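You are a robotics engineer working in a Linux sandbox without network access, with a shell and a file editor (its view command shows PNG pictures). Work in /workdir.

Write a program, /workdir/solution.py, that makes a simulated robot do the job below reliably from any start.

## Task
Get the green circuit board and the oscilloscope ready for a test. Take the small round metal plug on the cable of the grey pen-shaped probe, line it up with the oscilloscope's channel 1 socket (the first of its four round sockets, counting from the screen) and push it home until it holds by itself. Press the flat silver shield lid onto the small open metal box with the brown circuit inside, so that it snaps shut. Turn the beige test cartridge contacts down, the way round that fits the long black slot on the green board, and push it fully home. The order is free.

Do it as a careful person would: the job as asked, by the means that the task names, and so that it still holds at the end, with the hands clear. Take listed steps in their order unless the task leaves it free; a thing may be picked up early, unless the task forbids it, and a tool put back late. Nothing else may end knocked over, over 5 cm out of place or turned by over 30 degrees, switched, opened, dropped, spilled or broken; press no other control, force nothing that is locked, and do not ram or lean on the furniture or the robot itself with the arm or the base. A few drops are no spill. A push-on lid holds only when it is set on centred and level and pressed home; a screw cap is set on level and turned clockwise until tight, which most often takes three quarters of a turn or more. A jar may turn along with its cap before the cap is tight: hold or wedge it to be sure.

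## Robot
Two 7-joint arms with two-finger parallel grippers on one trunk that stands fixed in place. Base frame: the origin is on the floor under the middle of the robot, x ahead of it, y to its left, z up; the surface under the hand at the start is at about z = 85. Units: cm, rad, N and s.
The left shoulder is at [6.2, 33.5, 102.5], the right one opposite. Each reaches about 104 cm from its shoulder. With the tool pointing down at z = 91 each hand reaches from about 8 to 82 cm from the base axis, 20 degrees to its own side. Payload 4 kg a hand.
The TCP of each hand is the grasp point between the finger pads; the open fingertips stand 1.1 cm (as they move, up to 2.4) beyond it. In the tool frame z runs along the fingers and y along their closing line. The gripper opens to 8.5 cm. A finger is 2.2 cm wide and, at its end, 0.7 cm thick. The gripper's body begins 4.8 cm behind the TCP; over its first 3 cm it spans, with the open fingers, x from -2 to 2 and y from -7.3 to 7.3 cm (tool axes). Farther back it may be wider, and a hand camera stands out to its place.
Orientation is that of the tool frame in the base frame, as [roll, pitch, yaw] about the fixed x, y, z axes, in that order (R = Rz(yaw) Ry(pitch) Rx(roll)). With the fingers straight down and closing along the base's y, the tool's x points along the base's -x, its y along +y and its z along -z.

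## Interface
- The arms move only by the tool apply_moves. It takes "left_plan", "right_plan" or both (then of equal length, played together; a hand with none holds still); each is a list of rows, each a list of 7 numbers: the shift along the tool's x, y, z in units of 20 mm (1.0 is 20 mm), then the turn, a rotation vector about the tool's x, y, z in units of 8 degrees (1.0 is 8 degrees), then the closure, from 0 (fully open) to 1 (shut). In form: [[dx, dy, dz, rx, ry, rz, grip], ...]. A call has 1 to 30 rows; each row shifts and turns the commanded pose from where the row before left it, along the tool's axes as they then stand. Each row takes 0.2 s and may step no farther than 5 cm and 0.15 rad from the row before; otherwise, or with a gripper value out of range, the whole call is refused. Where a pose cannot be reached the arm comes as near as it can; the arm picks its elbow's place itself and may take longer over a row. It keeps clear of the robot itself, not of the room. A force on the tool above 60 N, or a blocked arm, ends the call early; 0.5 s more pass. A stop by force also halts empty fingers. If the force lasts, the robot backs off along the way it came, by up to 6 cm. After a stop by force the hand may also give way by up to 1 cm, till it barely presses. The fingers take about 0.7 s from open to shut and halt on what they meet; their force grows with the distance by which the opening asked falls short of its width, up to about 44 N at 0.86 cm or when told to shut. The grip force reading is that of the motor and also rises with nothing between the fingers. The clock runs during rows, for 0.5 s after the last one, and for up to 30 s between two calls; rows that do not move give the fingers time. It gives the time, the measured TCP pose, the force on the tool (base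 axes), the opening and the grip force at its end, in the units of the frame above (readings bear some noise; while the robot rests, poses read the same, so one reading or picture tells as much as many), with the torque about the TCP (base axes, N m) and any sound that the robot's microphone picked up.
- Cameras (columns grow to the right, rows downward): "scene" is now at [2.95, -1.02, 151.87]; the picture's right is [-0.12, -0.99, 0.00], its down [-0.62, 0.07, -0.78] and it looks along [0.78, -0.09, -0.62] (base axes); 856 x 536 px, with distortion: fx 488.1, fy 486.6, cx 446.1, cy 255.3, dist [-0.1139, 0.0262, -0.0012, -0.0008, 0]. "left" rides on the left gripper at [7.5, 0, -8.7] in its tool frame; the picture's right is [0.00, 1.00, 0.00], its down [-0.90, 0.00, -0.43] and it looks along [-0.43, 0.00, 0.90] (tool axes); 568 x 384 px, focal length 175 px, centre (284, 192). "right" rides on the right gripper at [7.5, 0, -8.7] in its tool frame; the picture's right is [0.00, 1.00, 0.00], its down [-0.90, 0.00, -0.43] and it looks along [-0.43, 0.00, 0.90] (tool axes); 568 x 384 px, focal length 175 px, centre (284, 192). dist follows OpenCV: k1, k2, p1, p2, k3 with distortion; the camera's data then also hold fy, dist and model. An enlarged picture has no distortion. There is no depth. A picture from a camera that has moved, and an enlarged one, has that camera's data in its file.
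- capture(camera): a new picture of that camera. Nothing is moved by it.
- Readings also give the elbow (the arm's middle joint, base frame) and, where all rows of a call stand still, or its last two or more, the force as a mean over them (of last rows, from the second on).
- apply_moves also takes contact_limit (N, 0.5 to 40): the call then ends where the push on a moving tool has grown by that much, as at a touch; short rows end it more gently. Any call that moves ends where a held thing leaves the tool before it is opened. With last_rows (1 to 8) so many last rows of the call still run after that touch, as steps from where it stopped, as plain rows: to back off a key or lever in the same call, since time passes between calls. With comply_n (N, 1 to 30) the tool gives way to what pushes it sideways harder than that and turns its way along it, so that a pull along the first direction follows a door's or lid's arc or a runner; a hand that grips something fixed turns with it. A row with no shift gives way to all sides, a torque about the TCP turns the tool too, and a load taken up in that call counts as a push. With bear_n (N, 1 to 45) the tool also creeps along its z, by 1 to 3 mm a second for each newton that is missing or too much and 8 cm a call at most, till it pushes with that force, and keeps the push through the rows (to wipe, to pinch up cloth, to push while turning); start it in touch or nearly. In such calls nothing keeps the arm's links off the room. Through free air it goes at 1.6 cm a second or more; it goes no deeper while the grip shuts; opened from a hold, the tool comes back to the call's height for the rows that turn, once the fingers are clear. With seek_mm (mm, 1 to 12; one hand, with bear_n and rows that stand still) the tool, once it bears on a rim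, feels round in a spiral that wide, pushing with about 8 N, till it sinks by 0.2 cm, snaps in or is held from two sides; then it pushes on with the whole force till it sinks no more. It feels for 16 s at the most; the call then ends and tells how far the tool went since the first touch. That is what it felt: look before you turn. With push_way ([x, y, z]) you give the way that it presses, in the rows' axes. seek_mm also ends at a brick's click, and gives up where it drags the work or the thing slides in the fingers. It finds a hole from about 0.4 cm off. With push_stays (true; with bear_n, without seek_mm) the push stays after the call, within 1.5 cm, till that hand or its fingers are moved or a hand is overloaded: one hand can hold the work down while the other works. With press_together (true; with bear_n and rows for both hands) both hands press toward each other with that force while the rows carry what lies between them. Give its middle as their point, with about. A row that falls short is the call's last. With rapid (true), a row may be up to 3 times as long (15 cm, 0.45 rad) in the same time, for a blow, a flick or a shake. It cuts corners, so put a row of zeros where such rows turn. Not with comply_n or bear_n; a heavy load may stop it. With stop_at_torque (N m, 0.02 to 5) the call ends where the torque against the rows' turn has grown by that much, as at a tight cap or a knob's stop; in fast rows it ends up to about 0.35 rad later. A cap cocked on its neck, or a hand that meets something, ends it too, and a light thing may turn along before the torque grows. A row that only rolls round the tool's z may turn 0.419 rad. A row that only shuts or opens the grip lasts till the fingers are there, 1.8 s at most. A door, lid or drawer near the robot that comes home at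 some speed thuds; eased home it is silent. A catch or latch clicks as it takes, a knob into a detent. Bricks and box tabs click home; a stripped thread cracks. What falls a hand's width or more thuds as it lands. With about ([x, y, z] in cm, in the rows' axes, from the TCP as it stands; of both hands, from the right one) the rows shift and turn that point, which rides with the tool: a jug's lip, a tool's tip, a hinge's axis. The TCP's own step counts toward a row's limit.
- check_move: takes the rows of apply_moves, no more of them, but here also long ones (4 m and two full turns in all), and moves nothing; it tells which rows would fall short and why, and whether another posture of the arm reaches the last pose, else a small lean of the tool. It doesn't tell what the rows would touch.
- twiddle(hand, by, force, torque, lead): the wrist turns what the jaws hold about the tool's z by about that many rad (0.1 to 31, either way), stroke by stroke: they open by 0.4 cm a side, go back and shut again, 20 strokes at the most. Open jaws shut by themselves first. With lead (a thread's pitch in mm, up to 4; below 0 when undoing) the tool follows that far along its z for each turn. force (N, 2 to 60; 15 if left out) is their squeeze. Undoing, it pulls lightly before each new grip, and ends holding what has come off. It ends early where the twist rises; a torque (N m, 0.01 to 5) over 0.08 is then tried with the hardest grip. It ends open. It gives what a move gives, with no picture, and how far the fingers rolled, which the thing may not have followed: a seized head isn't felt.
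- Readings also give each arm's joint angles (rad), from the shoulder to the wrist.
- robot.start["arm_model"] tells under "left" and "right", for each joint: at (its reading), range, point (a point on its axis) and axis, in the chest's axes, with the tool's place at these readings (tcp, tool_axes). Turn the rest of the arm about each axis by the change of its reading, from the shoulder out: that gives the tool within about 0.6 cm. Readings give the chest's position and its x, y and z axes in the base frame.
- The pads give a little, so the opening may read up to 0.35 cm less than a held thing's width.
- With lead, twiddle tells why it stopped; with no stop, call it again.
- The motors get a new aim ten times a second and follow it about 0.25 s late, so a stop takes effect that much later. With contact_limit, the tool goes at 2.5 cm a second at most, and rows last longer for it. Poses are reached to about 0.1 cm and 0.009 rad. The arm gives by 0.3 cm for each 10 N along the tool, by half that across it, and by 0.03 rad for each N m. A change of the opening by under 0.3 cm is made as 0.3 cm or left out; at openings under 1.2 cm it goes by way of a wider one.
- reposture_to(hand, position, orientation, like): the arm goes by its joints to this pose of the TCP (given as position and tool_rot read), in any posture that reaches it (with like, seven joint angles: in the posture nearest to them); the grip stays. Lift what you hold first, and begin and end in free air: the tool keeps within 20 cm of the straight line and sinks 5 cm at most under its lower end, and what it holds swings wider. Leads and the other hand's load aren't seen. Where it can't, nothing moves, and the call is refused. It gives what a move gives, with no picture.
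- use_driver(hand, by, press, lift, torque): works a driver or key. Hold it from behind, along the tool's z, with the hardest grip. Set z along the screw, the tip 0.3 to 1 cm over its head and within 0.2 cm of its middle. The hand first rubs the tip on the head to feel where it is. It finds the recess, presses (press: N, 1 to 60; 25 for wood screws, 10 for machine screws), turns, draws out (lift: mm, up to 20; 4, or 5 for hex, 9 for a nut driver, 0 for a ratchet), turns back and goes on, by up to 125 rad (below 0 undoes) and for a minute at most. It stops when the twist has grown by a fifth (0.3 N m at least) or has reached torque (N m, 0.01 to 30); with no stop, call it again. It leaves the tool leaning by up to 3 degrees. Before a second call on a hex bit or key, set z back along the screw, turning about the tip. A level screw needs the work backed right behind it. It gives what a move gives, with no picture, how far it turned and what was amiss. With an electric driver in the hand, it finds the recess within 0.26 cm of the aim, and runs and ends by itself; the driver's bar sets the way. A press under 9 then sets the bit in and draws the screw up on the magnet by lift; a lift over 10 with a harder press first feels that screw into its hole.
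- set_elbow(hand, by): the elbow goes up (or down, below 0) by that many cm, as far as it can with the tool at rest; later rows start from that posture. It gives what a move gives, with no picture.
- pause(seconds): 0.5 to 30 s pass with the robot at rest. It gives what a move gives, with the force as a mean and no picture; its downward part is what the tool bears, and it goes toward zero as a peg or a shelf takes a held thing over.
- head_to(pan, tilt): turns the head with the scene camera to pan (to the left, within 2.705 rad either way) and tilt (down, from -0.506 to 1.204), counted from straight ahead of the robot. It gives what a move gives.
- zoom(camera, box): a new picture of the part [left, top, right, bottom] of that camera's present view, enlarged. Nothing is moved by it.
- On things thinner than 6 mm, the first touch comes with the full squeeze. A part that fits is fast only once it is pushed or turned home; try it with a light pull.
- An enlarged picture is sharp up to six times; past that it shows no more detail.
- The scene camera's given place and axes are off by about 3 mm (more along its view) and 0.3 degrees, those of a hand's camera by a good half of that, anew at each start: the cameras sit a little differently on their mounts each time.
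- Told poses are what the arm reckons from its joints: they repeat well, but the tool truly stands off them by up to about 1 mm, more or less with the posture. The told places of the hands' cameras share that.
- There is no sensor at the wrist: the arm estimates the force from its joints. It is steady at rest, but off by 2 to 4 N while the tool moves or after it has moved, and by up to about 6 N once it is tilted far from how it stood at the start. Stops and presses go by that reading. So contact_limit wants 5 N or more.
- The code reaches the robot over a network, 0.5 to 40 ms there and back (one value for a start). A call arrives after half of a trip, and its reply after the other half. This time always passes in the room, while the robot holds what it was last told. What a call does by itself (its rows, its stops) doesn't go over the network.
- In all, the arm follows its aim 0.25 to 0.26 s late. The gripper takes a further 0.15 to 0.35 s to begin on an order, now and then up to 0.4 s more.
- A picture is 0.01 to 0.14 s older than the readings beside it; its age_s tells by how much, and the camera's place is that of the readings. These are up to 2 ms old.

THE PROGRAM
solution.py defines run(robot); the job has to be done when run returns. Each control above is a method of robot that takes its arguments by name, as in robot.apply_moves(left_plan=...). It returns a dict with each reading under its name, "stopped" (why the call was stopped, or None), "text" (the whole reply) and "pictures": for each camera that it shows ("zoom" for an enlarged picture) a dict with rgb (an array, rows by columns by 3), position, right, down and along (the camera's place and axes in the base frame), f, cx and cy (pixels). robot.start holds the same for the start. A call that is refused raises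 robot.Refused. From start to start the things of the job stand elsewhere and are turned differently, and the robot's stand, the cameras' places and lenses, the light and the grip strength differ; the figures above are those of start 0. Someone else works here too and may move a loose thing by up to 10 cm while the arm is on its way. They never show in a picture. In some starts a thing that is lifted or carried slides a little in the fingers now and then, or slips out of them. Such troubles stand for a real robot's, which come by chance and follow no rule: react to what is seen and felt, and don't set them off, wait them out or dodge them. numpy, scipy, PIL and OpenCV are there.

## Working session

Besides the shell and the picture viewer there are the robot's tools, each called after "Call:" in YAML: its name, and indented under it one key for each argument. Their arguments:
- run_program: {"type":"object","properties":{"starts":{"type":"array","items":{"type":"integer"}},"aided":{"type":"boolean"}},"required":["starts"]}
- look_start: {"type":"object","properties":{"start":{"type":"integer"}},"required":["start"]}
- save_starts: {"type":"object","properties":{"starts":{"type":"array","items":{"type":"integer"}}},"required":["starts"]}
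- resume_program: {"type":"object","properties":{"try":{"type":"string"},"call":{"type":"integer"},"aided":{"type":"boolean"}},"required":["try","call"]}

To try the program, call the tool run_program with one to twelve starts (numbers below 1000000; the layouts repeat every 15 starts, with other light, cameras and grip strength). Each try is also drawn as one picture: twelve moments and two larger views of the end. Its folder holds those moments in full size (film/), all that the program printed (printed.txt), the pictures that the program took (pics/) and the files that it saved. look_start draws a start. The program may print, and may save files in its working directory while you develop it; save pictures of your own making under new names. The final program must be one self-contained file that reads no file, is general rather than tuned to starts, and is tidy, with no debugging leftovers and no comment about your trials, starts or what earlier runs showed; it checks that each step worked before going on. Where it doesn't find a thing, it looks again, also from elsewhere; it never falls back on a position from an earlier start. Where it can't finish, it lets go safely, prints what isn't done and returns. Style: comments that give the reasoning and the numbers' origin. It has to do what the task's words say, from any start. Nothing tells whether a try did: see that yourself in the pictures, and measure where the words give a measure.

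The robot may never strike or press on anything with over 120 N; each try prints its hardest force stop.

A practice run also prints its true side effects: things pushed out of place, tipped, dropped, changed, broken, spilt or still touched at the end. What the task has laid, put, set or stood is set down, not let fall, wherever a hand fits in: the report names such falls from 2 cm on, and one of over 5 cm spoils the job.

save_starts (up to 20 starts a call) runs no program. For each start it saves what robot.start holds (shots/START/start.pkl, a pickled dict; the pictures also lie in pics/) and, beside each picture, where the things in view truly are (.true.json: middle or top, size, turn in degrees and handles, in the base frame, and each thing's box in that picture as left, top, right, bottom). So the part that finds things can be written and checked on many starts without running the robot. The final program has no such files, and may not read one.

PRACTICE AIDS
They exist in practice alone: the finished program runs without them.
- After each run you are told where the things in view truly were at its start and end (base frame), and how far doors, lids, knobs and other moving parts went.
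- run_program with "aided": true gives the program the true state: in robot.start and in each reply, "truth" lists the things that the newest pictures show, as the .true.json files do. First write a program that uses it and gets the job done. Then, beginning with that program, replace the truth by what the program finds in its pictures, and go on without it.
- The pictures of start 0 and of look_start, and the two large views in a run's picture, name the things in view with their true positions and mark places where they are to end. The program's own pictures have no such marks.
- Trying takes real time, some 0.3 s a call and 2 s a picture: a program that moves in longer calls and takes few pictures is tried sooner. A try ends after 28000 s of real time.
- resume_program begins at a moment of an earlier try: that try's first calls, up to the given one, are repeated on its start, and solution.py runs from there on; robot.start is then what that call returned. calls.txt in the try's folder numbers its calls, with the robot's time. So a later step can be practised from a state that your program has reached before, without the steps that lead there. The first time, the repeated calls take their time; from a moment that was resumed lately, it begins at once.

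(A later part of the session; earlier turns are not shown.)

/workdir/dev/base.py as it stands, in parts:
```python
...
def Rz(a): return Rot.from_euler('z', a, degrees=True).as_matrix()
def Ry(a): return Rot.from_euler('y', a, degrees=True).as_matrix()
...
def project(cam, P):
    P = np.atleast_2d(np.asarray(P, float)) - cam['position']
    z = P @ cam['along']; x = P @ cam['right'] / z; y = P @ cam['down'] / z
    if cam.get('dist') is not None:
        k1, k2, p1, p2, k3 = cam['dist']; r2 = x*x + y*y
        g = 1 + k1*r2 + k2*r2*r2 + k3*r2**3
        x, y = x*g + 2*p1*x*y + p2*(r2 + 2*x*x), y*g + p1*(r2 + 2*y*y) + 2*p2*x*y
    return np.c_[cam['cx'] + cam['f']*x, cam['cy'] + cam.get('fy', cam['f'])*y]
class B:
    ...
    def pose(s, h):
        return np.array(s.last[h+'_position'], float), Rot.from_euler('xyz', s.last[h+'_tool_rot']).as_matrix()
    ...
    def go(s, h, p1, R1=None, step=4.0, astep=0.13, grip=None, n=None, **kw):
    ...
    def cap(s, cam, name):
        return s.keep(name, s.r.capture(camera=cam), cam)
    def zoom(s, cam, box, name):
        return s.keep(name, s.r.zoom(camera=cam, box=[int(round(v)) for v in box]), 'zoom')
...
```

Call:
run_program:
  starts: [0]
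  aided: true

```text
start 0: the program ran to its end; ended at 9 s after 12 calls; force stops 0; side effects: none; picture: runs/002_start0/film.png
truly, at the start (base frame, cm): probe plug middle [71.3, -54.0, 85.7], turned -90.0 degrees; oscilloscope middle [96.7, 7.8, 94.3], turned -90.0 degrees; modulator box middle [64.5, 37.0, 86.4], turned -173.0 degrees; circuit board middle [57.8, 4.2, 86.3], turned -84.0 degrees; scrap tin middle [48.5, -14.0, 87.0], turned -90.0 degrees; reset button middle [48.4, -4.1, 86.7], slid to -0.0 (shut 0.0, open 0.2); board power switch middle [47.0, 10.9, 87.3], slid to 0.0 (shut 0.0, open 0.5)
truly, at the end (base frame, cm): probe plug middle [71.3, -54.0, 85.7], turned -90.0 degrees; oscilloscope middle [96.7, 7.8, 94.3], turned -90.0 degrees; modulator box middle [64.5, 37.0, 86.4], turned -173.0 degrees; circuit board middle [57.8, 4.2, 86.3], turned -84.0 degrees; new carbon filter middle [34.0, -63.8, 85.6], turned 0.0 degrees
truly, parts that move: reset button slides from 0 (shut) to 2 (open) mm: -0 at the start, -0 to -0 on the way, -0 at the end; board power switch slides from 0 (shut) to 5 (open) mm: 0 at the start, 0 to 0 on the way, 0 at the end
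, 'tilt': 0, 'foot_top_z': [85.2, 87.5]}
    {'name': 'circuit board', 'centre': [57.8, 4.2, 86.3], 'size': [19.9, 25.4, 2.1], 'yaw': -84.0, 'tilt': 0, 'foot_top_z': [85.2, 87.3]}
    {'name': 'new carbon filter', 'centre': [34.0, -63.8, 85.6], 'size': [16.0, 1.2, 19.6], 'yaw': 0.0, 'tilt': 90, 'foot_top_z': [85.0, 86.2]}
board (537, 856, 3) 2285.0 270.3 -92.8
    {'name': 'probe plug', 'centre': [71.3, -54.0, 85.7], 'size': [1.5, 1.5, 4.4], 'yaw': -90.0, 'tilt': 90, 'foot_top_z': [85.0, 86.5]}
    {'name': 'oscilloscope', 'centre': [96.7, 7.8, 94.3], 'size': [31.2, 18.7, 13.7], 'yaw': -90.0, 'tilt': 90, 'foot_top_z': [85.0, 103.7]}
    {'name': 'modulator box', 'centre': [64.5, 37.0, 86.4], 'size': [7.1, 6.0, 2.3], 'yaw': -173.0, 'tilt': 0, 'foot_top_z': [85.2, 87.5]}
    {'name': 'circuit board', 'centre': [57.8, 4.2, 86.3], 'size': [19.9, 25.4, 2.1], 'yaw': -84.0, 'tilt': 0, 'foot_top_z': [85.2, 87.3]}
    {'name': 'new carbon filter', 'centre': [34.0, -63.8, 85.6], 'size': [16.0, 1.2, 19.6], 'yaw': 0.0, 'tilt': 90, 'foot_top_z': [85.0, 86.2]}
box (537, 856, 3) 2886.5 1253.6 26.5
    {'name': 'probe plug', 'centre': [71.3, -54.0, 85.7], 'size': [1.5, 1.5, 4.4], 'yaw': -90.0, 'tilt': 90, 'foot_top_z': [85.0, 86.5]}
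    {'name': 'oscilloscope', 'centre': [96.7, 7.8, 94.3], 'size': [31.2, 18.7, 13.7], 'yaw': -90.0, 'tilt': 90, 'foot_top_z': [85.0, 103.7]}
    {'name': 'modulator box', 'centre': [64.5, 37.0, 86.4], 'size': [7.1, 6.0, 2.3], 'yaw': -173.0, 'tilt': 0, 'foot_top_z': [85.2, 87.5]}
    {'name': 'circuit board', 'centre': [57.8, 4.2, 86.3], 'size': [19.9, 25.4, 2.1], 'yaw': -84.0, 'tilt': 0, 'foot_top_z': [85.2, 87.3]}
    {'name': 'new carbon filter', 'centre': [34.0, -63.8, 85.6], 'size': [16.0, 1.2, 19.6], 'yaw': 0.0, 'tilt': 90, 'foot_top_z': [85.0, 86.2]}
    {'name': 'probe plug', 'centre': [71.3, -54.0, 85.7], 'size': [1.5, 1.5, 4.4], 'yaw': -90.0, 'tilt': 90, 'foot_top_z': [85.0, 86.5]}
    {'name': 'oscilloscope', 'centre': [96.7, 7.8, 94.3], 'size': [31.2, 18.7, 13.7], 'yaw': -90.0, 'tilt': 90, 'foot_top_z': [85.0, 103.7]}
    {'name': 'modulator box', 'centre': [64.5, 37.0, 86.4], 'size': [7.1, 6.0, 2.3], 'yaw': -173.0, 'tilt': 0, 'foot_top_z': [85.2, 87.5]}
    {'name': 'circuit board', 'centre': [57.8, 4.2, 86.3], 'size': [19.9, 25.4, 2.1], 'yaw': -84.0, 'tilt': 0, 'foot_top_z': [85.2, 87.3]}
    {'name': 'new carbon filter', 'centre': [34.0, -63.8, 85.6], 'size': [16.0, 1.2, 19.6], 'yaw': 0.0, 'tilt': 90, 'foot_top_z': [85.0, 86.2]}
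```

```bash
cd /workdir; ls -R runs/002_start0 | head -70; head -c 5000 runs/002_start0/printed.txt; cat runs/002_start0/calls.txt
```

```text
runs/002_start0:
calls.txt
film
film.png
pics
printed.txt
solution.py
x_board.pkl
x_board.png
x_box.pkl
x_box.png
x_cart.pkl
x_cart.png
x_lid.pkl
x_lid.png
x_plug.pkl
x_plug.png
x_scene.pkl
x_scene.png
x_scene2.pkl
x_scene2.png
x_scope.pkl
x_scope.png

runs/002_start0/film:
00_0s.png
01_0s.png
02_6s.png
03_6s.png
04_6s.png
05_7s.png
06_7s.png
07_9s.png
08_9s.png
09_9s.png
10_9s.png
11_9s.png

runs/002_start0/pics:
000_left.json
000_left.png
000_right.json
000_right.png
000_scene.json
000_scene.png
005_scene.json
005_scene.png
006_zoom.json
006_zoom.png
007_zoom.json
007_zoom.png
008_zoom.json
008_zoom.png
009_zoom.json
009_zoom.png
010_zoom.json
010_zoom.png
012_scene.json
012_scene.png
013_zoom.json
013_zoom.png
/workdir/runs/002_start0 ['.link', 'solution.py', 'printed.txt', 'pics']
['stopped', 'text', 'time', 'left_position', 'left_tool_rot', 'left_wrist_force', 'left_wrist_torque', 'left_opening', 'left_grip_force', 'left_joint angles', 'left_elbow', 'right_position', 'right_tool_rot', 'right_wrist_force', 'right_wrist_torque', 'right_opening', 'right_grip_force', 'right_joint angles', 'right_elbow', 'chest position', 'chest axes', 'head pan, tilt', 'truth', 'pictures', 'arm_model']
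left to [ 25  50 120] at [ 24.97  50.07 119.91] rot err 0.23 F [-0.1, -1.1, -0.2] open 8.53 q [1.087, -0.569, 0.892, 1.503, 0.471, 1.976, 3.061] el [-3.71, 53.1, 138.21]
time: 2.7
left_position: [24.97, 50.07, 119.91]
left_tool_rot: [-3.138, 0.0, 3.14]
left_wrist_force: [-0.1, -1.1, -0.2]
left_wrist_torque: [0.01, -0.26, -0.29]
left_opening: 8.53
left_grip_force: 0.0
left_joint angles: [1.087, -0.569, 0.892, 1.503, 0.471, 1.976, 3.061]
left_elbow: [-3.71, 53.1, 138.21]
right_position: [35.85, -11.33, 122.72]
right_tool_rot: [3.141, 0.002, -3.142]
right_wrist_force: [-1.4, -0.1, -1.6]
right_wrist_torque: [-0.01, -0.24, 0.02]
right_opening: 8.53
right_grip_force: 0.2
right_joint angles: [0.607, 0.168, -0.023, 1.091, 0.003, 1.883, 2.513]
right_elbow: [12.01, -29.5, 144.0]
left joints allow a turn about the tool's z of: [0.0, -6.283]
chest position: [0.01, 0.01, 102.47]
chest axes: [[1.0, 0.0, 0.0], [0.0, 1.0, 0.0], [0.0, 0.0, 1.0]]
head pan, tilt: [-0.119, 0.668]
[]
right to [ 25 -50 120] at [ 25.02 -50.09 119.95] rot err 0.21 F [-0.6, -0.6, -0.3] open 8.53 q [1.091, -0.569, 0.894, 1.501, 0.471, 1.977, 3.06] el [-3.61, -53.1, 138.21]
time: 6.8
left_position: [24.97, 50.02, 119.94]
left_tool_rot: [-3.141, 0.0, 3.141]
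left_wrist_force: [-0.2, 0.7, 1.1]
left_wrist_torque: [-0.21, -0.08, -0.19]
left_opening: 8.53
left_grip_force: 0.0
left_joint angles: [1.084, -0.567, 0.89, 1.504, 0.471, 1.974, 3.061]
left_elbow: [-3.7, 53.0, 138.21]
right_position: [25.02, -50.05, 119.98]
right_tool_rot: [-3.142, 0.0, 3.142]
right_wrist_force: [-0.7, -0.8, -0.8]
right_wrist_torque: [0.13, -0.19, -0.12]
right_opening: 8.53
right_grip_force: 0.1
right_joint angles: [1.089, -0.567, 0.892, 1.501, 0.473, 1.977, 3.06]
right_elbow: [-3.61, -53.01, 138.21]
chest position: [0.01, 0.01, 102.47]
chest axes: [[1.0, 0.0, 0.0], [0.0, 1.0, 0.0], [0.0, 0.0, 1.0]]
head pan, tilt: [0.15, 0.702]
{'name': 'probe plug', 'centre': [71.3, -54.0, 85.7], 'size': [1.5, 1.5, 4.4], 'yaw': -90.0, 'tilt': 90, 'foot_top_z': [85.0, 86.5]}
{'name': 'oscilloscope', 'centre': [96.7, 7.8, 94.3], 'size': [31.2, 18.7, 13.7], 'yaw': -90.0, 'tilt': 90, 'foot_top_z': [85.0, 103.7]}
{'name': 'modulator box', 'centre': [64.5, 37.0, 86.4], 'size': [7.1, 6.0, 2.3], 'yaw': -173.0, 'tilt': 0, 'foot_top_z': [85.2, 87.5]}
{'name': 'circuit board', 'centre': [57.8, 4.2, 86.3], 'size': [19.9, 25.4, 2.1], 'yaw': -84.0, 'tilt': 0, 'foot_top_z': [85.2, 87.3]}
{'name': 'new carbon filter', 'centre': [34.0, -63.8, 85.6], 'size': [16.0, 1.2, 19.6], 'yaw': 0.0, 'tilt': 90, 'foot_top_z': [85.0, 86.2]}
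cart (537, 856, 3) 2856.7 1420.8 456.4
    {'name': 'probe plug', 'centre': [71.3, -54.0, 85.7], 'size': [1.5, 1.5, 4.4], 'yaw': -90.0, 'tilt': 90, 'foot_top_z': [85.0, 86.5]}
    {'name': 'oscilloscope', 'centre': [96.7, 7.8, 94.3], 'size': [31.2, 18.7, 13.7], 'yaw': -90.0, 'tilt': 90, 'foot_top_z': [85.0, 103.7]}
    {'name': 'modulator box', 'centre': [64.5, 37.0, 86.4], 'size': [7.1, 6.0, 2.3], 'yaw': -173.0, 'tilt': 0, 'foot_top_z': [85.2, 87.5]}
    {'name': 'circuit board', 'centre': [57.8, 4.2, 86.3], 'size': [19.9, 25.4, 2.1], 'yaw': -84.0, 'tilt': 0, 'foot_top_z': [85.2, 87.3]}
    {'name': 'new carbon filter', 'centre': [34.0, -63.8, 85.6], 'size': [16.0, 1.2, 19.6], 'yaw': 0.0, 'tilt': 90, 'foot_top_z': [85.0, 86.2]}
lid (537, 856, 3) 2911.3 1167.2 168.5
    {'name': 'probe plug', 'centre': [71.3, -54.0, 85.7], 'size': [1.5, 1.5, 4.4], 'yaw': -90.0, 'tilt': 90, 'foot_top_z': [85.0, 86.5]}
    {'name': 'oscilloscope', 'centre': [96.7, 7.8, 94.3], 'size': [31.2, 18.7, 13.7], 'yaw': -90.0, 'tilt': 90, 'foot_top_z': [85.0, 103.7]}
    {'name': 'modulator box', 'centre': [64.5, 37.0, 86.4], 'size': [7.1, 6.0, 2.3], 'yaw': -173.0, 'tilt': 0, 'foot_top_z': [85.2, 87.5]}
    {'name': 'circuit board', 'centre': [57.8, 4.2, 86.3], 'size': [19.9, 25.4, 2.1], 'yaw': -84.0, 'tilt': 0, 'foot_top_z': [85.2, 87.3]}
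    {'name': 'new carbon filter', 'centre': [34.0, -63.8, 85.6], 'size': [16.0, 1.2, 19.6], 'yaw': 0.0, 'tilt': 90, 'foot_top_z': [85.0, 86.2]}
scope (537, 856, 3) 2950.2 24.5 481.5
    {'name': 'probe plug', 'centre': [71.3, -54.0, 85.7], 'size': [1.5, 1.5, 4.4], 'yaw': -90.0, 'tilt': 90, 'foot_top_z': [85.0, 86.5]}
    {'name': 'oscilloscope', 'centre': [96.7, 7.8, 94.3], 'size': [31.2, 18.7, 13.7], 'yaw': -90.0, 'tilt': 90, 'foot_top_z': [85.0, 103.7]}
    {'name': 'modulator box', 'centre': [64.5, 37.0, 86.4], 'size': [7.1, 6.0, 2.3], 'yaw': -173.0, 'tilt': 0, 'foot_top_z': [85.2, 87.5]}
    {'name': 'circ1 2.7 s apply_moves
2 5.7 s apply_moves
3 6.8 s head_to
4 6.9 s capture
5 6.9 s zoom
6 7.0 s zoom
7 7.0 s zoom
8 7.1 s zoom
9 7.1 s zoom
10 8.7 s head_to
11 8.7 s capture
12 8.8 s zoom
```

View /workdir/runs/002_start0/film.png

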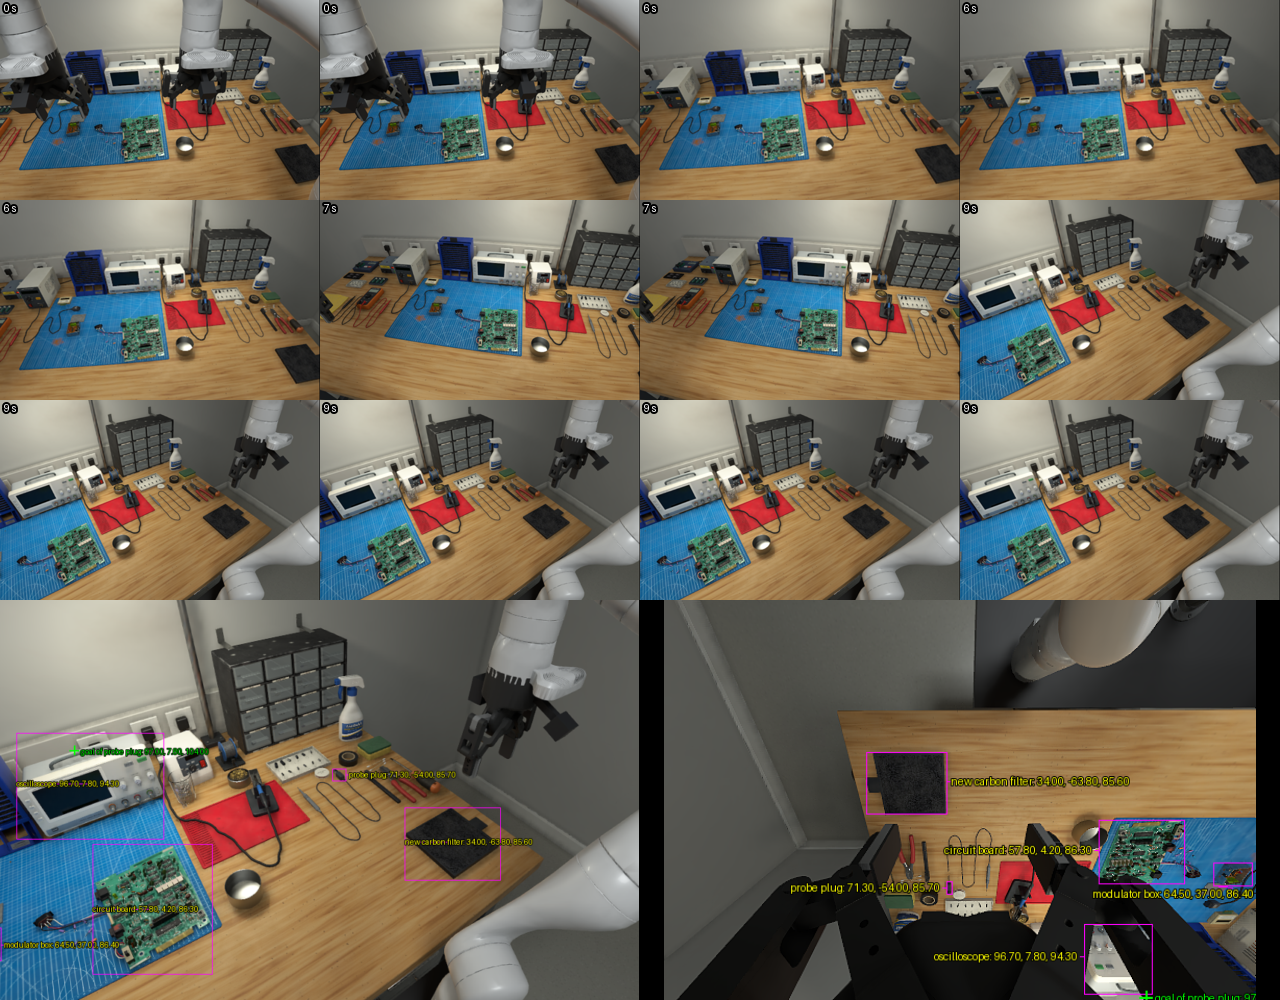

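View /workdir/runs/002_start0/x_scene.png

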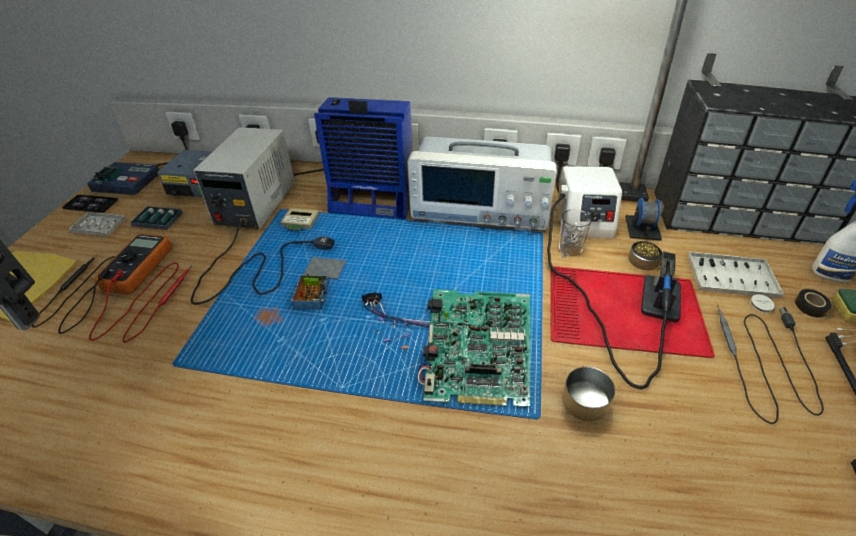

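```bash
cd /workdir; cat > dev/mont.py <<'EOF'
import sys, cv2, numpy as np
out=sys.argv[1]; cols=int(sys.argv[2]); w=int(sys.argv[3]); fs=sys.argv[4:]
ims=[]
for f in fs:
    im=cv2.imread(f)
    im=cv2.resize(im,(w,int(round(im.shape[0]*w/im.shape[1]))),interpolation=cv2.INTER_AREA if w<im.shape[1] else cv2.INTER_CUBIC)
    t='/'.join(f.split('/')[-2:])[-40:]
    cv2.putText(im,t,(4,14),0,0.45,(0,0,0),3); cv2.putText(im,t,(4,14),0,0.45,(0,255,255),1)
    ims.append(im)
h=max(i.shape[0] for i in ims)
ims=[np.pad(i,((0,h-i.shape[0]),(0,0),(0,0))) for i in ims]
while len(ims)%cols: ims.append(np.zeros_like(ims[0]))
cv2.imwrite(out,np.vstack([np.hstack(ims[i:i+cols]) for i in range(0,len(ims),cols)]))
EOF
R=runs/002_start0; python3 dev/mont.py view/m.png 2 856 $R/x_cart.png $R/x_lid.png $R/x_scope.png $R/x_board.png $R/x_box.png $R/x_plug.png
```

```text
(no output)
```

View /workdir/view/m.png

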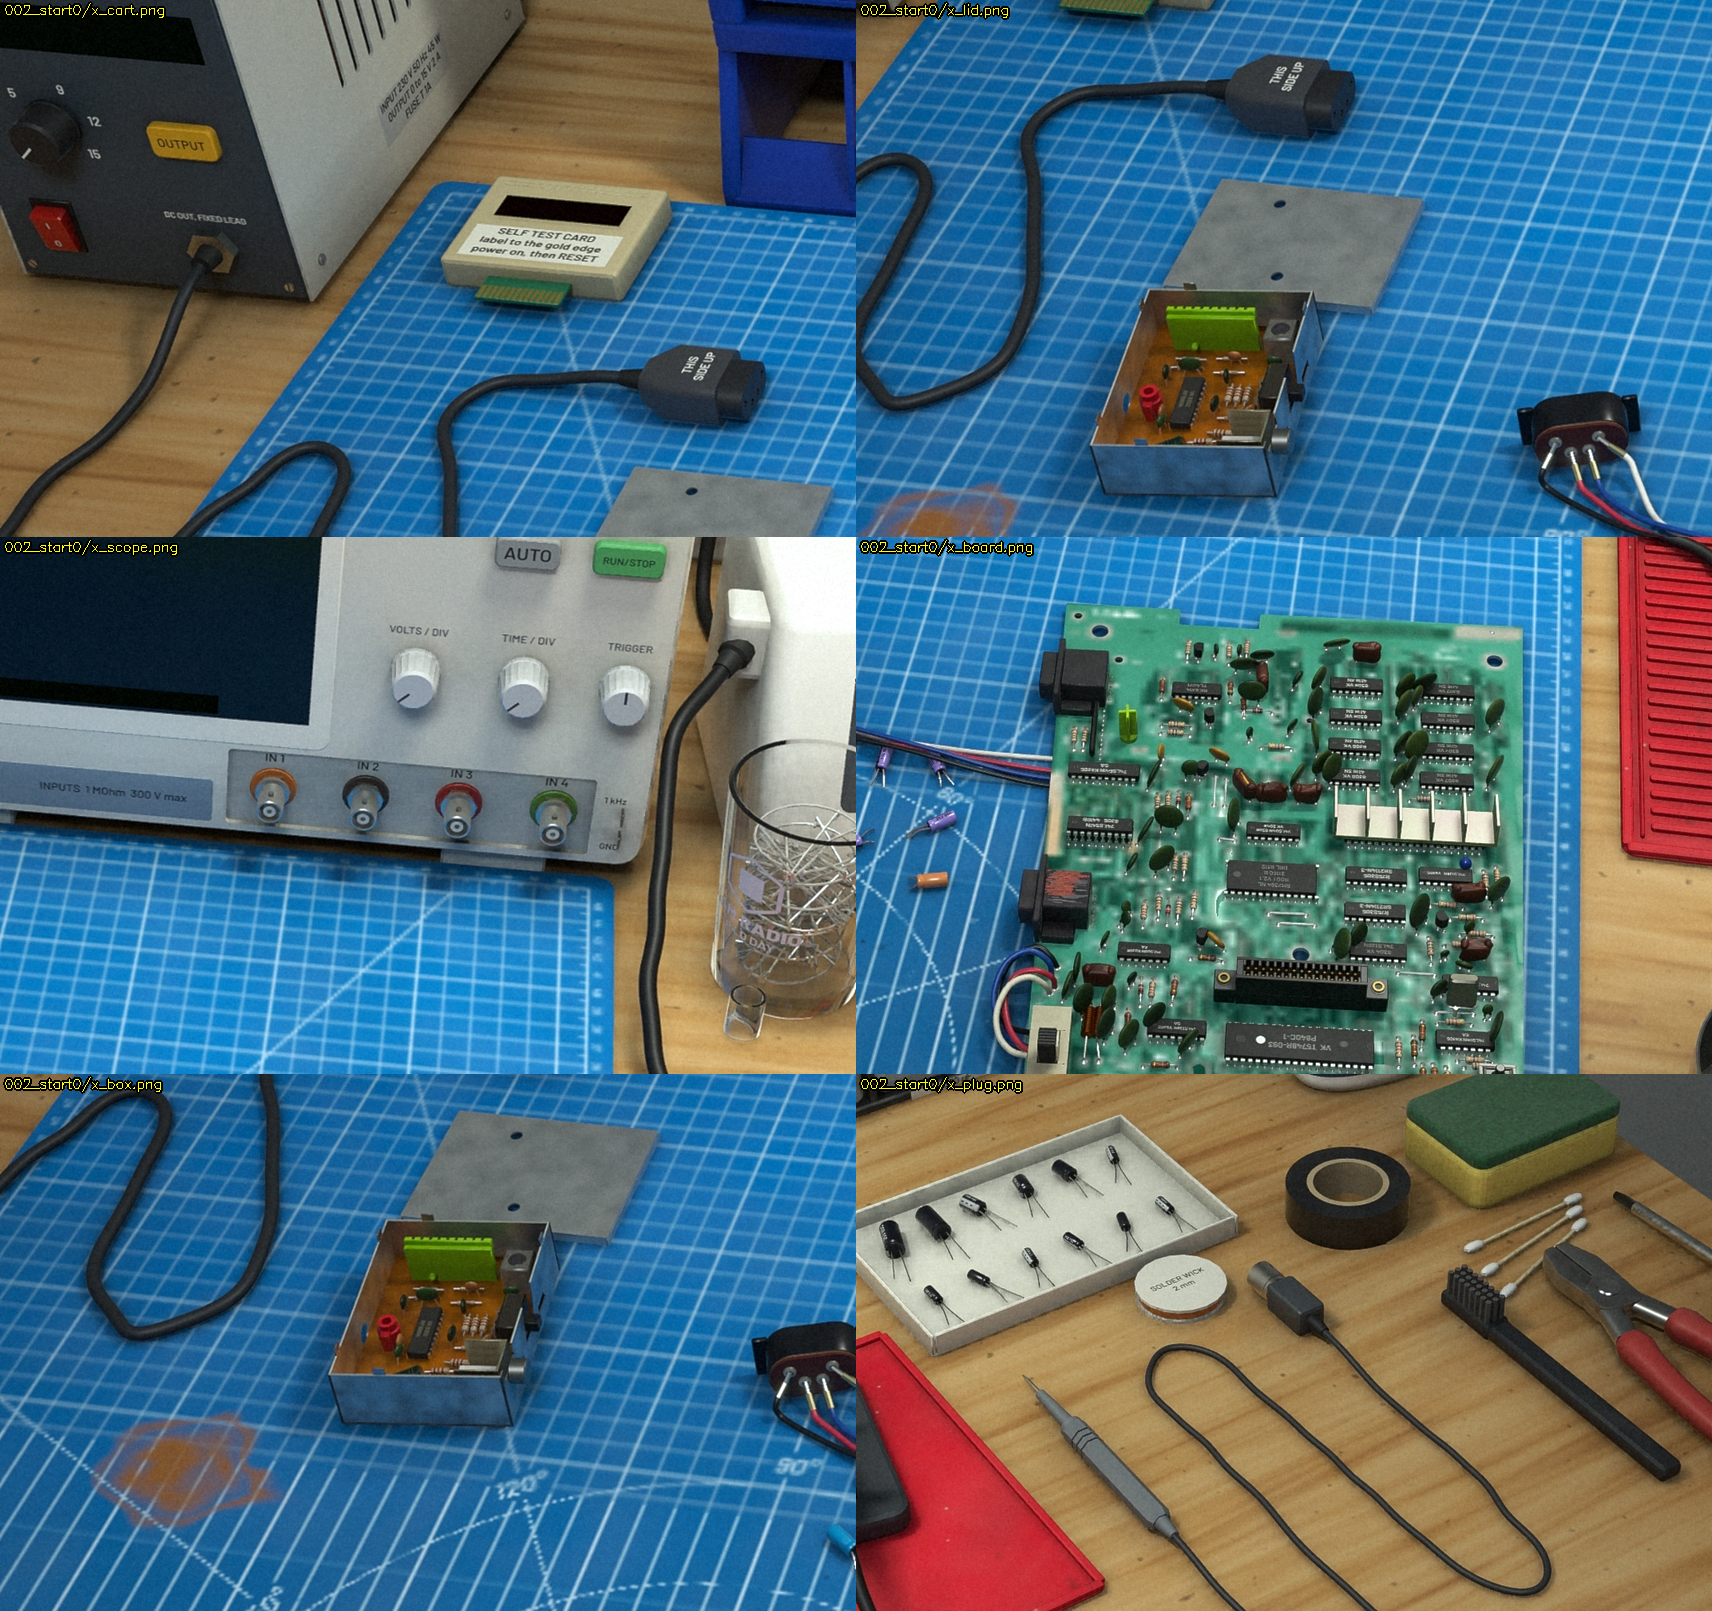

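```bash
cd /workdir
cat >> dev/base.py <<'EOF'
AWAY = np.diag([1.0, -1.0, -1.0])
def tool(yaw=0.0, tilt=0.0):
    """camera side points along yaw; fingers lean toward the camera side by tilt"""
    return Rz(yaw) @ Ry(-tilt) @ AWAY
def ray(cam, uv):
    uv = np.atleast_2d(np.asarray(uv, float))
    x = (uv[:, 0]-cam['cx'])/cam['f']; y = (uv[:, 1]-cam['cy'])/cam.get('fy', cam['f'])
    if cam.get('dist') is not None:
        q = cv2.undistortPoints(np.c_[x, y].reshape(-1, 1, 2), np.eye(3), np.array(cam['dist'], float)).reshape(-1, 2); x, y = q.T
    return x[:, None]*cam['right'] + y[:, None]*cam['down'] + cam['along']
def on_z(cam, uv, z):
    d = ray(cam, uv); return cam['position'] + d*((z-cam['position'][2])/d[:, 2])[:, None]
class Kin:
    def __init__(s, start, h):
        m = start['arm_model'][h]
        s.at = np.array(m['at']); s.rng = np.array(m['range']); A = np.array(start['chest axes']).T; c = np.array(start['chest position'])
        s.pt = np.array(m['point']) @ A.T + c; s.ax = np.array(m['axis']) @ A.T; s.ax /= np.linalg.norm(s.ax, axis=1)[:, None]
        s.tcp = A @ np.array(m['tcp']) + c; s.R0 = A @ np.array(m['tool_axes']).T
    def fk(s, q, full=False):
        R = np.eye(3); t = np.zeros(3); P = []; A = []
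        for i in range(7):
            P.append(R @ s.pt[i] + t); A.append(R @ s.ax[i])
            Ri = cv2.Rodrigues(s.ax[i]*(q[i]-s.at[i]))[0]
            t = t + R @ (s.pt[i] - Ri @ s.pt[i]); R = R @ Ri
        p = R @ s.tcp + t; Rt = R @ s.R0
        return (p, Rt, np.array(P), np.array(A)) if full else (p, Rt)
    def ik(s, p, R, q0, it=100):
        q = np.array(q0, float)
        for _ in range(it):
            pc, Rc, P, A = s.fk(q, True)
            e = np.r_[(p-pc)/30, cv2.Rodrigues(R @ Rc.T)[0].ravel()]
            if np.linalg.norm(e) < 1e-4: break
            J = np.vstack([np.cross(A, pc-P).T/30, A.T])
            dq = J.T @ np.linalg.solve(J @ J.T + 1e-3*np.eye(6), e)
            dq *= min(1, 0.3/np.abs(dq).max())
            q = np.clip(q+dq, s.rng[:, 0]+.02, s.rng[:, 1]-.02)
        return q, np.linalg.norm(e)
EOF
cat > dev/t.py <<'EOF'
exec(open('dev/base.py').read())
L=lambda n: pickle.load(open(f'runs/002_start0/x_{n}.pkl','rb'))
c=L('cart'); print('cart top', on_z(c,[[500,178],[672,190],[628,272],[443,257]],86.7)); print(on_z(c,[[476,299],[562,308]],86.0))
c=L('lid'); print('lid', on_z(c,[[1221-856,180],[1424-856,199],[1371-856,306]],85.5))
c=L('scope'); 
for u in [[270,812-537],[548,836-537]]:
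    d=ray(c,u)[0]; print([c['position']+d*(x-c['position'][0])/d[0] for x in (88,89,90)])
c=L('board'); print('slot', on_z(c,[[1245-856,966-537],[1361-856,974-537]],87.2))
st=pickle.load(open('shots/0/start.pkl','rb'))
for h,p,ts in [('left',[88,46,86],[20,25,30,35,40,50]),('right',[71,-54,85.7],[0,20,45,60]),('right',[86,2,88.5],[20,30,45,60,70]),('right',[86,7,88.5],[30,45,60,70]),('left',[73,37,85.5],[0,10])]:
    k=Kin(st,h)
    for t in ts:
        q0=k.at.copy(); q0[6]-=np.pi
        print(h,p,t,k.ik(np.array(p,float),tool(0,t),q0))
EOF
python3 dev/t.py
```

```text
cart top [[90.351 51.6   86.7  ]
 [90.577 44.538 86.7  ]
 [85.098 44.301 86.7  ]
 [84.961 51.673 86.7  ]]
[[83.467 49.87  86.   ]
 [83.417 46.417 86.   ]]
lid [[75.422 40.682 85.5  ]
 [75.502 33.338 85.5  ]
 [69.965 33.418 85.5  ]]
[array([88.   ,  5.335, 89.596]), array([89.   ,  5.383, 88.868]), array([90.   ,  5.431, 88.141])]
[array([88.   , -4.451, 89.623]), array([89.   , -4.518, 88.896]), array([90.   , -4.585, 88.169])]
slot [[51.351  4.484 87.2  ]
 [51.613  0.516 87.2  ]]
left [88, 46, 86] 20 (array([-0.181,  1.391,  0.279,  0.055, -0.342,  1.4  ,  0.182]), np.float64(0.0909152620381402))
left [88, 46, 86] 25 (array([-0.153,  1.182,  0.158,  0.527, -0.263,  1.015,  0.272]), np.float64(3.0420169355646093e-06))
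left [88, 46, 86] 30 (array([-0.156,  1.101,  0.122,  0.751, -0.283,  0.791,  0.332]), np.float64(9.923566270577582e-06))
left [88, 46, 86] 35 (array([-0.176,  1.049,  0.067,  0.916, -0.304,  0.594,  0.393]), np.float64(1.9125445247907267e-05))
left [88, 46, 86] 40 (array([-0.212,  1.016, -0.007,  1.049, -0.328,  0.408,  0.467]), np.float64(3.7997231969607946e-05))
left [88, 46, 86] 50 (array([-0.35 ,  1.012, -0.26 ,  1.25 , -0.313,  0.051,  0.614]), np.float64(2.4404240768876823e-05))
right [71, -54, 85.7] 0 (array([-0.244,  1.091,  0.253,  0.656, -0.227,  1.412,  0.399]), np.float64(8.837341820603855e-06))
right [71, -54, 85.7] 20 (array([-0.28 ,  0.836,  0.176,  1.271, -0.382,  0.747,  0.621]), np.float64(2.655178576270758e-05))
right [71, -54, 85.7] 45 (array([-0.815,  0.863, -0.582,  1.721, -0.577, -0.07 ,  1.162]), np.float64(3.625739326634622e-06))
right [71, -54, 85.7] 60 (array([-1.064,  1.114, -0.906,  1.879, -0.071, -0.466,  0.986]), np.float64(2.4563473606892815e-06))
right [86, 2, 88.5] 20 (array([ 0.295,  1.63 ,  0.649,  0.055, -0.568,  2.022, -0.928]), np.float64(1.6541764755389756))
right [86, 2, 88.5] 30 (array([ 0.472,  1.439,  0.482,  0.055, -0.231,  1.373, -0.531]), np.float64(0.3820872048634688))
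right [86, 2, 88.5] 45 (array([ 0.611,  1.13 ,  0.219,  0.772,  0.367,  0.601, -0.821]), np.float64(1.800753674294533e-06))
right [86, 2, 88.5] 60 (array([ 0.847,  1.164,  0.64 ,  1.074,  0.611,  0.193, -1.379]), np.float64(7.938162050748025e-06))
right [86, 2, 88.5] 70 (array([ 1.044,  1.37 ,  1.095,  1.18 ,  0.594, -0.017, -1.771]), np.float64(5.142416681550345e-06))
right [86, 7, 88.5] 30 (array([ 0.462,  1.506,  0.705,  0.055, -0.422,  1.586, -0.705]), np.float64(0.9282523515253892))
right [86, 7, 88.5] 45 (array([ 0.646,  1.231,  0.196,  0.536,  0.373,  0.758, -0.832]), np.float64(1.5772938432704216e-05))
right [86, 7, 88.5] 60 (array([ 0.835,  1.207,  0.534,  0.9  ,  0.646,  0.356, -1.37 ]), np.float64(3.4284021428687106e-06))
right [86, 7, 88.5] 70 (array([ 1.009,  1.343,  0.928,  1.016,  0.753,  0.176, -1.82 ]), np.float64(6.175551371095306e-05))
left [73, 37, 85.5] 0 (array([-0.003,  1.048,  0.184,  0.753, -0.163,  1.351,  0.131]), np.float64(8.342751954374326e-06))
left [73, 37, 85.5] 10 (array([ 0.005,  0.9  ,  0.16 ,  1.089, -0.167,  0.99 ,  0.164]), np.float64(1.327987462283855e-06))
```

```bash
cd /workdir; cat >> dev/base.py <<'EOF'
CAM = np.array([7.5, 0, -8.7])
def handcam(p, R):
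    return dict(position=p + R @ CAM, right=R @ [0, 1, 0], down=R @ [-0.9025, 0, -0.4307], along=R @ [-0.4307, 0, 0.9025], f=174.9, cx=284., cy=192.)
def look(b, h, P, size, name):
    c = handcam(*b.pose(h)); u, v = project(c, P)[0]
    half = size/2*174.9/((np.array(P)-c['position']) @ c['along'])
    half = max(half, 32)
    box = [u-half*568/384, v-half, u+half*568/384, v+half]
    box = np.clip(box, 0, [568, 384, 568, 384])
    return b.zoom(h, box, name)
def repost(b, h, p, R, like=None):
    k = Kin(b.r.start, h)
    q, e = k.ik(np.array(p, float), R, like if like is not None else b.last[h+'_joint angles'])
    b.last = b.r.reposture_to(hand=h, position=[float(v) for v in p], orientation=[float(v) for v in Rot.from_matrix(R).as_euler('xyz')], like=[float(v) for v in q])
    print('repost', h, b.pose(h)[0], b.last[h+'_joint angles'], b.last['stopped'], b.last['time'])
def view(b, h, P, yaw, tilt, dist, off, size, name):
    """camera at dist from P, seeing it 'off' degrees from the tool's z toward the fingers"""
    R = tool(yaw, tilt); d = R @ np.array([-np.sin(np.radians(off)), 0, np.cos(np.radians(off))])
    p = np.array(P) - d*dist - R @ CAM
    b.go(h, p, R)
    return look(b, h, P, size, name)
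EOF
cat > dev/e2.py <<'EOF'
def run(robot):
    b = B(robot)
    repost(b, 'left', [50, 35, 105], tool(0, 0), [0, .4, 0, 1.7, 0, 1.0, 0])
    repost(b, 'right', [50, -40, 110], tool(0, 0), [0, .4, 0, 1.7, 0, 1.0, 0])
    box = [64.5, 37, 87]
    view(b, 'left', box, 0, 0, 14, 0, 10, 'box_a'); b.cap('left', 'full_a')
    view(b, 'left', box, 0, 50, 16, 10, 9, 'box_b')
    view(b, 'left', box, 0, 0, 16, 0, 10, 'box_a2')
    view(b, 'left', box, 90, 0, 14, 0, 10, 'box_c')
    view(b, 'left', box, 90, 0, 20, 35, 10, 'box_d')
    view(b, 'left', box, -90, 0, 20, 35, 10, 'box_e')
    view(b, 'left', box, 0, 0, 20, 35, 10, 'box_f')
    lid = [72.7, 37, 85.5]
    view(b, 'left', lid, 0, 0, 15, 0, 10, 'lid_a')
    view(b, 'left', lid, -60, 50, 17, 5, 9, 'lid_b')
    cart = [87.2, 48, 86.5]
    view(b, 'left', cart, 0, 35, 18, 30, 11, 'cart_a')
    view(b, 'left', cart, 0, 35, 16, 5, 11, 'cart_b')
    view(b, 'left', cart, 0, 70, 18, 5, 9, 'cart_c')
    b.go('left', [60, 30, 105], tool(0, 0))
    slot = [51.5, 2.5, 87.2]
    view(b, 'left', slot, 0, 0, 26, 0, 32, 'board_a')
    view(b, 'left', slot, 0, 0, 14, 0, 6, 'slot_a')
    view(b, 'left', slot, 0, 40, 15, 0, 6, 'slot_b')
    view(b, 'left', slot, -90, 0, 14, 0, 7, 'slot_c')
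    view(b, 'left', slot, -90, 40, 15, 0, 7, 'slot_d')
    b.go('left', [50, 40, 105], tool(0, 0))
    plug = [71.3, -54, 85.7]
    view(b, 'right', plug, 0, 20, 16, 20, 7, 'plug_a')
    view(b, 'right', plug, 0, 55, 16, 10, 7, 'plug_b')
    view(b, 'right', plug, 70, 40, 18, 0, 7, 'plug_c')
    b.go('right', [55, -40, 115], tool(0, 30))
    b.go('right', [60, 0, 110], tool(0, 50))
    sock = [89, 5.4, 88.9]
    view(b, 'right', sock, 0, 60, 16, 20, 6, 'sock_a'); b.cap('right', 'full_b')
    view(b, 'right', sock, 0, 70, 18, 0, 6, 'sock_b'); look(b, 'right', [89, 0, 89], 14, 'sock_c')
    view(b, 'right', sock, 0, 55, 15, 30, 6, 'sock_d')
EOF
cat dev/base.py dev/e2.py > solution.py
```

```text
(no output)
```

Call:
run_program:
  starts: [0]

```text
start 0: the program ran to its end; ended at 82 s after 55 calls; force stops 0; side effects: modulator tipped; modulator was pushed out of place; board switch was changed; picture: runs/003_start0/film.png
truly, at the start (base frame, cm): probe plug middle [71.3, -54.0, 85.7], turned -90.0 degrees; oscilloscope middle [96.7, 7.8, 94.3], turned -90.0 degrees; modulator box middle [64.5, 37.0, 86.4], turned -173.0 degrees; circuit board middle [57.8, 4.2, 86.3], turned -84.0 degrees; scrap tin middle [48.5, -14.0, 87.0], turned -90.0 degrees; reset button middle [48.4, -4.1, 86.7], slid to -0.0 (shut 0.0, open 0.2); board power switch middle [47.0, 10.9, 87.3], slid to 0.0 (shut 0.0, open 0.5)
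truly, at the end (base frame, cm): probe plug middle [71.1, -54.3, 85.7], turned -61.0 degrees; oscilloscope middle [96.7, 7.8, 94.3], turned -90.0 degrees; modulator box middle [66.8, 41.9, 88.2], turned 161.0 degrees; circuit board middle [57.3, 4.1, 86.3], turned -84.0 degrees; volts knob middle [90.5, 1.1, 94.0], turned to 0.0 degrees (shut 0.0, open 270.0); timebase knob middle [90.5, -2.7, 94.0], turned to 0.0 degrees (shut 0.0, open 270.0); trigger level knob middle [90.5, -6.2, 94.0], turned to 135.0 degrees (shut 0.0, open 270.0); auto button middle [91.1, -2.3, 99.2], slid to -0.0 (shut 0.0, open 0.2); oscilloscope power button middle [91.1, 20.6, 88.0], slid to -0.0 (shut 0.0, open 0.2); run stop button middle [91.1, -5.7, 99.2], slid to -0.0 (shut 0.0, open 0.2); clear tip cover middle [83.8, -11.4, 85.8], turned -90.0 degrees; trace down button middle [91.1, 22.0, 92.4], slid to -0.0 (shut 0.0, open 0.2); trace up button middle [91.1, 22.0, 94.4], slid to -0.0 (shut 0.0, open 0.2); glass middle [87.1, -12.9, 89.1], turned -90.0 degrees; channel switch middle [66.7, 42.1, 90.7], slid to 0.0 (shut 0.0, open 0.4); temperature dial middle [91.6, -17.6, 91.0], turned to 0.0 degrees (shut 0.0, open 270.0)
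truly, parts that move: reset button slides from 0 (shut) to 2 (open) mm: -0 at the start, -0 to -0 on the way, -0 at the end; board power switch slides from 0 (shut) to 5 (open) mm: 0 at the start, 0 to 5.2 on the way, 5.2 at the end; channel switch slides from 0 (shut) to 4 (open) mm: -0 at the start, -0 to -0 on the way, 0 at the end; output button slides from 0 (shut) to 2 (open) mm: -0 at the start, -0 to -0 on the way, -0 at the end; voltage dial turns from 0 (shut) to 270 (open) degrees: 0 at the start, 0 to 0 on the way, 0 at the end; extractor switch turns from 0 (shut) to 24 (open) degrees: -0 at the start, -0 to -0 on the way, -0 at the end; volts knob turns from 0 (shut) to 270 (open) degrees: 0 at the start, 0 to 0 on the way, 0 at the end; timebase knob turns from 0 (shut) to 270 (open) degrees: 0 at the start, 0 to 0 on the way, 0 at the end
, 1.133, -0.073, 1.452, 0.005] el [27.6, 29.99, 138.41]
left to [ 44.    2.5 104.5] at [ 44.09   2.39 104.45] rot err 0.26 F [-0.8, 1.3, 1.4] open 8.53 q [0.719, 0.438, 0.068, 1.299, -0.026, 1.407, -0.651] el [19.81, 21.6, 140.6]
left to [44.   2.5 92.5] at [43.99  2.46 92.53] rot err 0.59 F [-0.4, 0.6, 2.1] open 8.53 q [0.705, 0.531, 0.056, 1.55, -0.04, 1.065, -0.646] el [22.6, 19.59, 138.78]
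left to [41.705  2.5   87.205] at [41.69  2.59 87.23] rot err 0.29 F [-0.2, 0.5, -0.2] open 8.53 q [1.749, 0.672, 0.941, 2.206, 0.548, 0.115, -1.567] el [2.1, 6.68, 135.1]
left to [51.5 10.  92.5] at [51.4   9.97 92.44] rot err 0.26 F [-2.2, 0.4, -1.0] open 8.53 q [0.012, 0.724, -0.813, 1.445, 0.536, 1.206, 0.675] el [33.49, 33.39, 134.3]
left to [51.5   12.295 87.205] at [51.56 12.35 87.82] rot err 0.43 F [-4.5, 2.7, 13.4] open 8.65 q [-0.634, 1.03, -1.161, 1.768, 0.347, 0.667, 1.145] el [34.3, 54.91, 124.6]
left to [ 50  40 105] at [ 49.73  39.87 104.51] rot err 0.69 F [-0.1, -0.5, 1.6] open 8.53 q [-0.585, 0.391, -0.635, 1.456, 0.239, 1.363, -0.07] el [18.69, 42.2, 141.49]
right to [ 67.228 -54.     90.96 ] at [ 67.22 -54.06  90.88] rot err 0.31 F [-1.1, 0.7, 0.5] open 8.53 q [-0.396, 0.702, 0.0, 1.354, -0.188, 0.777, 0.51] el [30.8, -44.0, 134.59]
right to [ 62.811 -54.     85.88 ] at [ 63.18 -54.09  86.67] rot err 0.87 F [2.7, 1.2, 8.4] open 8.53 q [-1.189, 0.991, -0.916, 2.07, -0.096, -0.454, 0.972] el [18.3, -65.7, 125.88]
right to [ 67.29  -65.016  88.003] at [ 66.77 -64.56  87.16] rot err 2.29 F [-3.2, 0.3, -0.2] open 8.53 q [-0.757, 1.464, -0.902, 0.024, 0.215, 1.864, 1.785] el [35.8, -62.3, 107.4]
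right to [ 55 -40 115] at [ 54.94 -39.88 114.86] rot err 0.47 F [-2.6, -0.1, -1.8] open 8.53 q [-0.853, 0.112, -0.721, 1.574, -0.01, 0.965, 0.168] el [8.3, -36.7, 144.3]
right to [ 60   0 110] at [ 60.06  -0.1  110.01] rot err 0.34 F [-2.3, 0.9, -2.9] open 8.53 q [0.522, 0.421, -0.442, 1.553, 1.136, 0.908, -1.496] el [20.99, -25.11, 140.99]
right to [82.5    5.4   90.312] at [82.56  5.48 90.39] rot err 0.18 F [-3.0, 1.6, -2.8] open 8.53 q [0.574, 1.07, -0.187, 1.091, 1.63, 0.658, -1.855] el [37.19, -13.38, 122.8]
right to [77.696  5.4   85.033] at [78.83  5.11 87.51] rot err 1.50 F [11.2, 2.6, 18.6] open 8.53 q [0.555, 1.117, -0.309, 1.314, 2.115, 0.906, -2.32] el [38.39, -13.61, 121.12]
right to [85.486  5.4   91.361] at [84.2   5.66 89.09] rot err 1.69 F [-2.0, 2.5, -2.1] open 8.53 q [0.515, 1.131, -0.305, 0.962, 1.529, 0.688, -1.623] el [39.3, -14.83, 120.59]
```

```bash
cd /workdir; R=runs/003_start0; head -14 $R/printed.txt | cut -c1-150; python3 dev/mont.py view/m.png 3 568 $R/x_box_a.png $R/x_full_a.png $R/x_box_b.png $R/x_lid_a.png $R/x_lid_b.png $R/x_cart_a.png $R/x_cart_b.png $R/x_cart_c.png $R/x_board_a.png $R/x_slot_a.png $R/x_slot_b.png $R/x_slot_d.png
```

```text
repost left [ 49.96  34.99 105.03] [-0.023, 0.323, 0.033, 1.454, -0.005, 1.368, 0.059] None 8.2
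repost right [ 49.95 -40.07 109.99] [-0.131, 0.316, 0.049, 1.302, -0.019, 1.524, 0.183] None 15.6
left to [57.  37.  92.3] at [57.11 36.98 92.33] rot err 0.43 F [-0.4, -0.3, 1.2] open 8.53 q [-0.061, 0.583, 0.037, 1.461, -0.03, 1.096, 0.103] el [29
left to [56.059 37.    87.919] at [55.99 37.   87.9 ] rot err 0.12 F [-1.1, -0.3, -1.0] open 8.53 q [-0.401, 0.564, -0.328, 2.435, -0.031, -0.698, 0.2
left to [57.  37.  94.3] at [57.04 37.03 94.32] rot err 0.25 F [-0.8, 0.3, 0.8] open 8.53 q [-0.03, 0.559, 0.084, 1.433, -0.047, 1.147, 0.119] el [28.
left to [64.5 29.5 92.3] at [64.43 29.48 92.19] rot err 0.30 F [-1.9, 0.1, 0.9] open 8.53 q [0.271, 0.775, 0.445, 1.152, -0.321, 1.283, -1.422] el [34
left to [64.5   40.972 94.683] at [64.6  40.98 94.63] rot err 0.11 F [0.2, 0.0, -0.4] open 8.53 q [0.068, 0.77, 0.445, 1.08, -0.311, 1.354, -1.237] el
left to [64.5   33.028 94.683] at [64.51 32.98 94.69] rot err 0.29 F [-0.5, 1.6, 1.5] open 8.53 q [-0.136, 0.756, -0.291, 1.091, 0.208, 1.323, 1.445] 
left to [68.472 37.    94.683] at [68.45 37.   94.72] rot err 0.29 F [-0.4, -0.6, 0.7] open 8.53 q [-0.045, 0.843, 0.061, 0.88, -0.052, 1.417, 0.091] 
left to [65.2 37.  91.8] at [65.13 36.97 91.74] rot err 0.24 F [-0.9, 0.6, 2.3] open 8.53 q [-0.038, 0.771, 0.059, 1.121, -0.04, 1.248, 0.094] el [35.
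left to [67.611 45.814 86.183] at [67.73 45.36 86.77] rot err 0.69 F [-4.2, -5.4, 6.2] open 8.55 q [-0.913, 1.115, -0.714, 1.225, -0.309, 0.969, 1.775
left to [84.478 48.    93.003] at [84.46 48.53 92.25] rot err 0.40 F [-1.0, -0.8, 0.1] open 8.53 q [-0.18, 0.909, 0.166, 1.012, -0.433, 0.672, 0.503] 
left to [78.046 48.    88.928] at [78.02 47.98 89.04] rot err 0.44 F [-0.4, 0.4, -1.2] open 8.53 q [-0.234, 0.798, 0.063, 1.361, -0.466, 0.429, 0.634]
STOP stopped in row 5 (left hand): the arm was blocked (hand on something outside); the commanded pose is now the measured one
```

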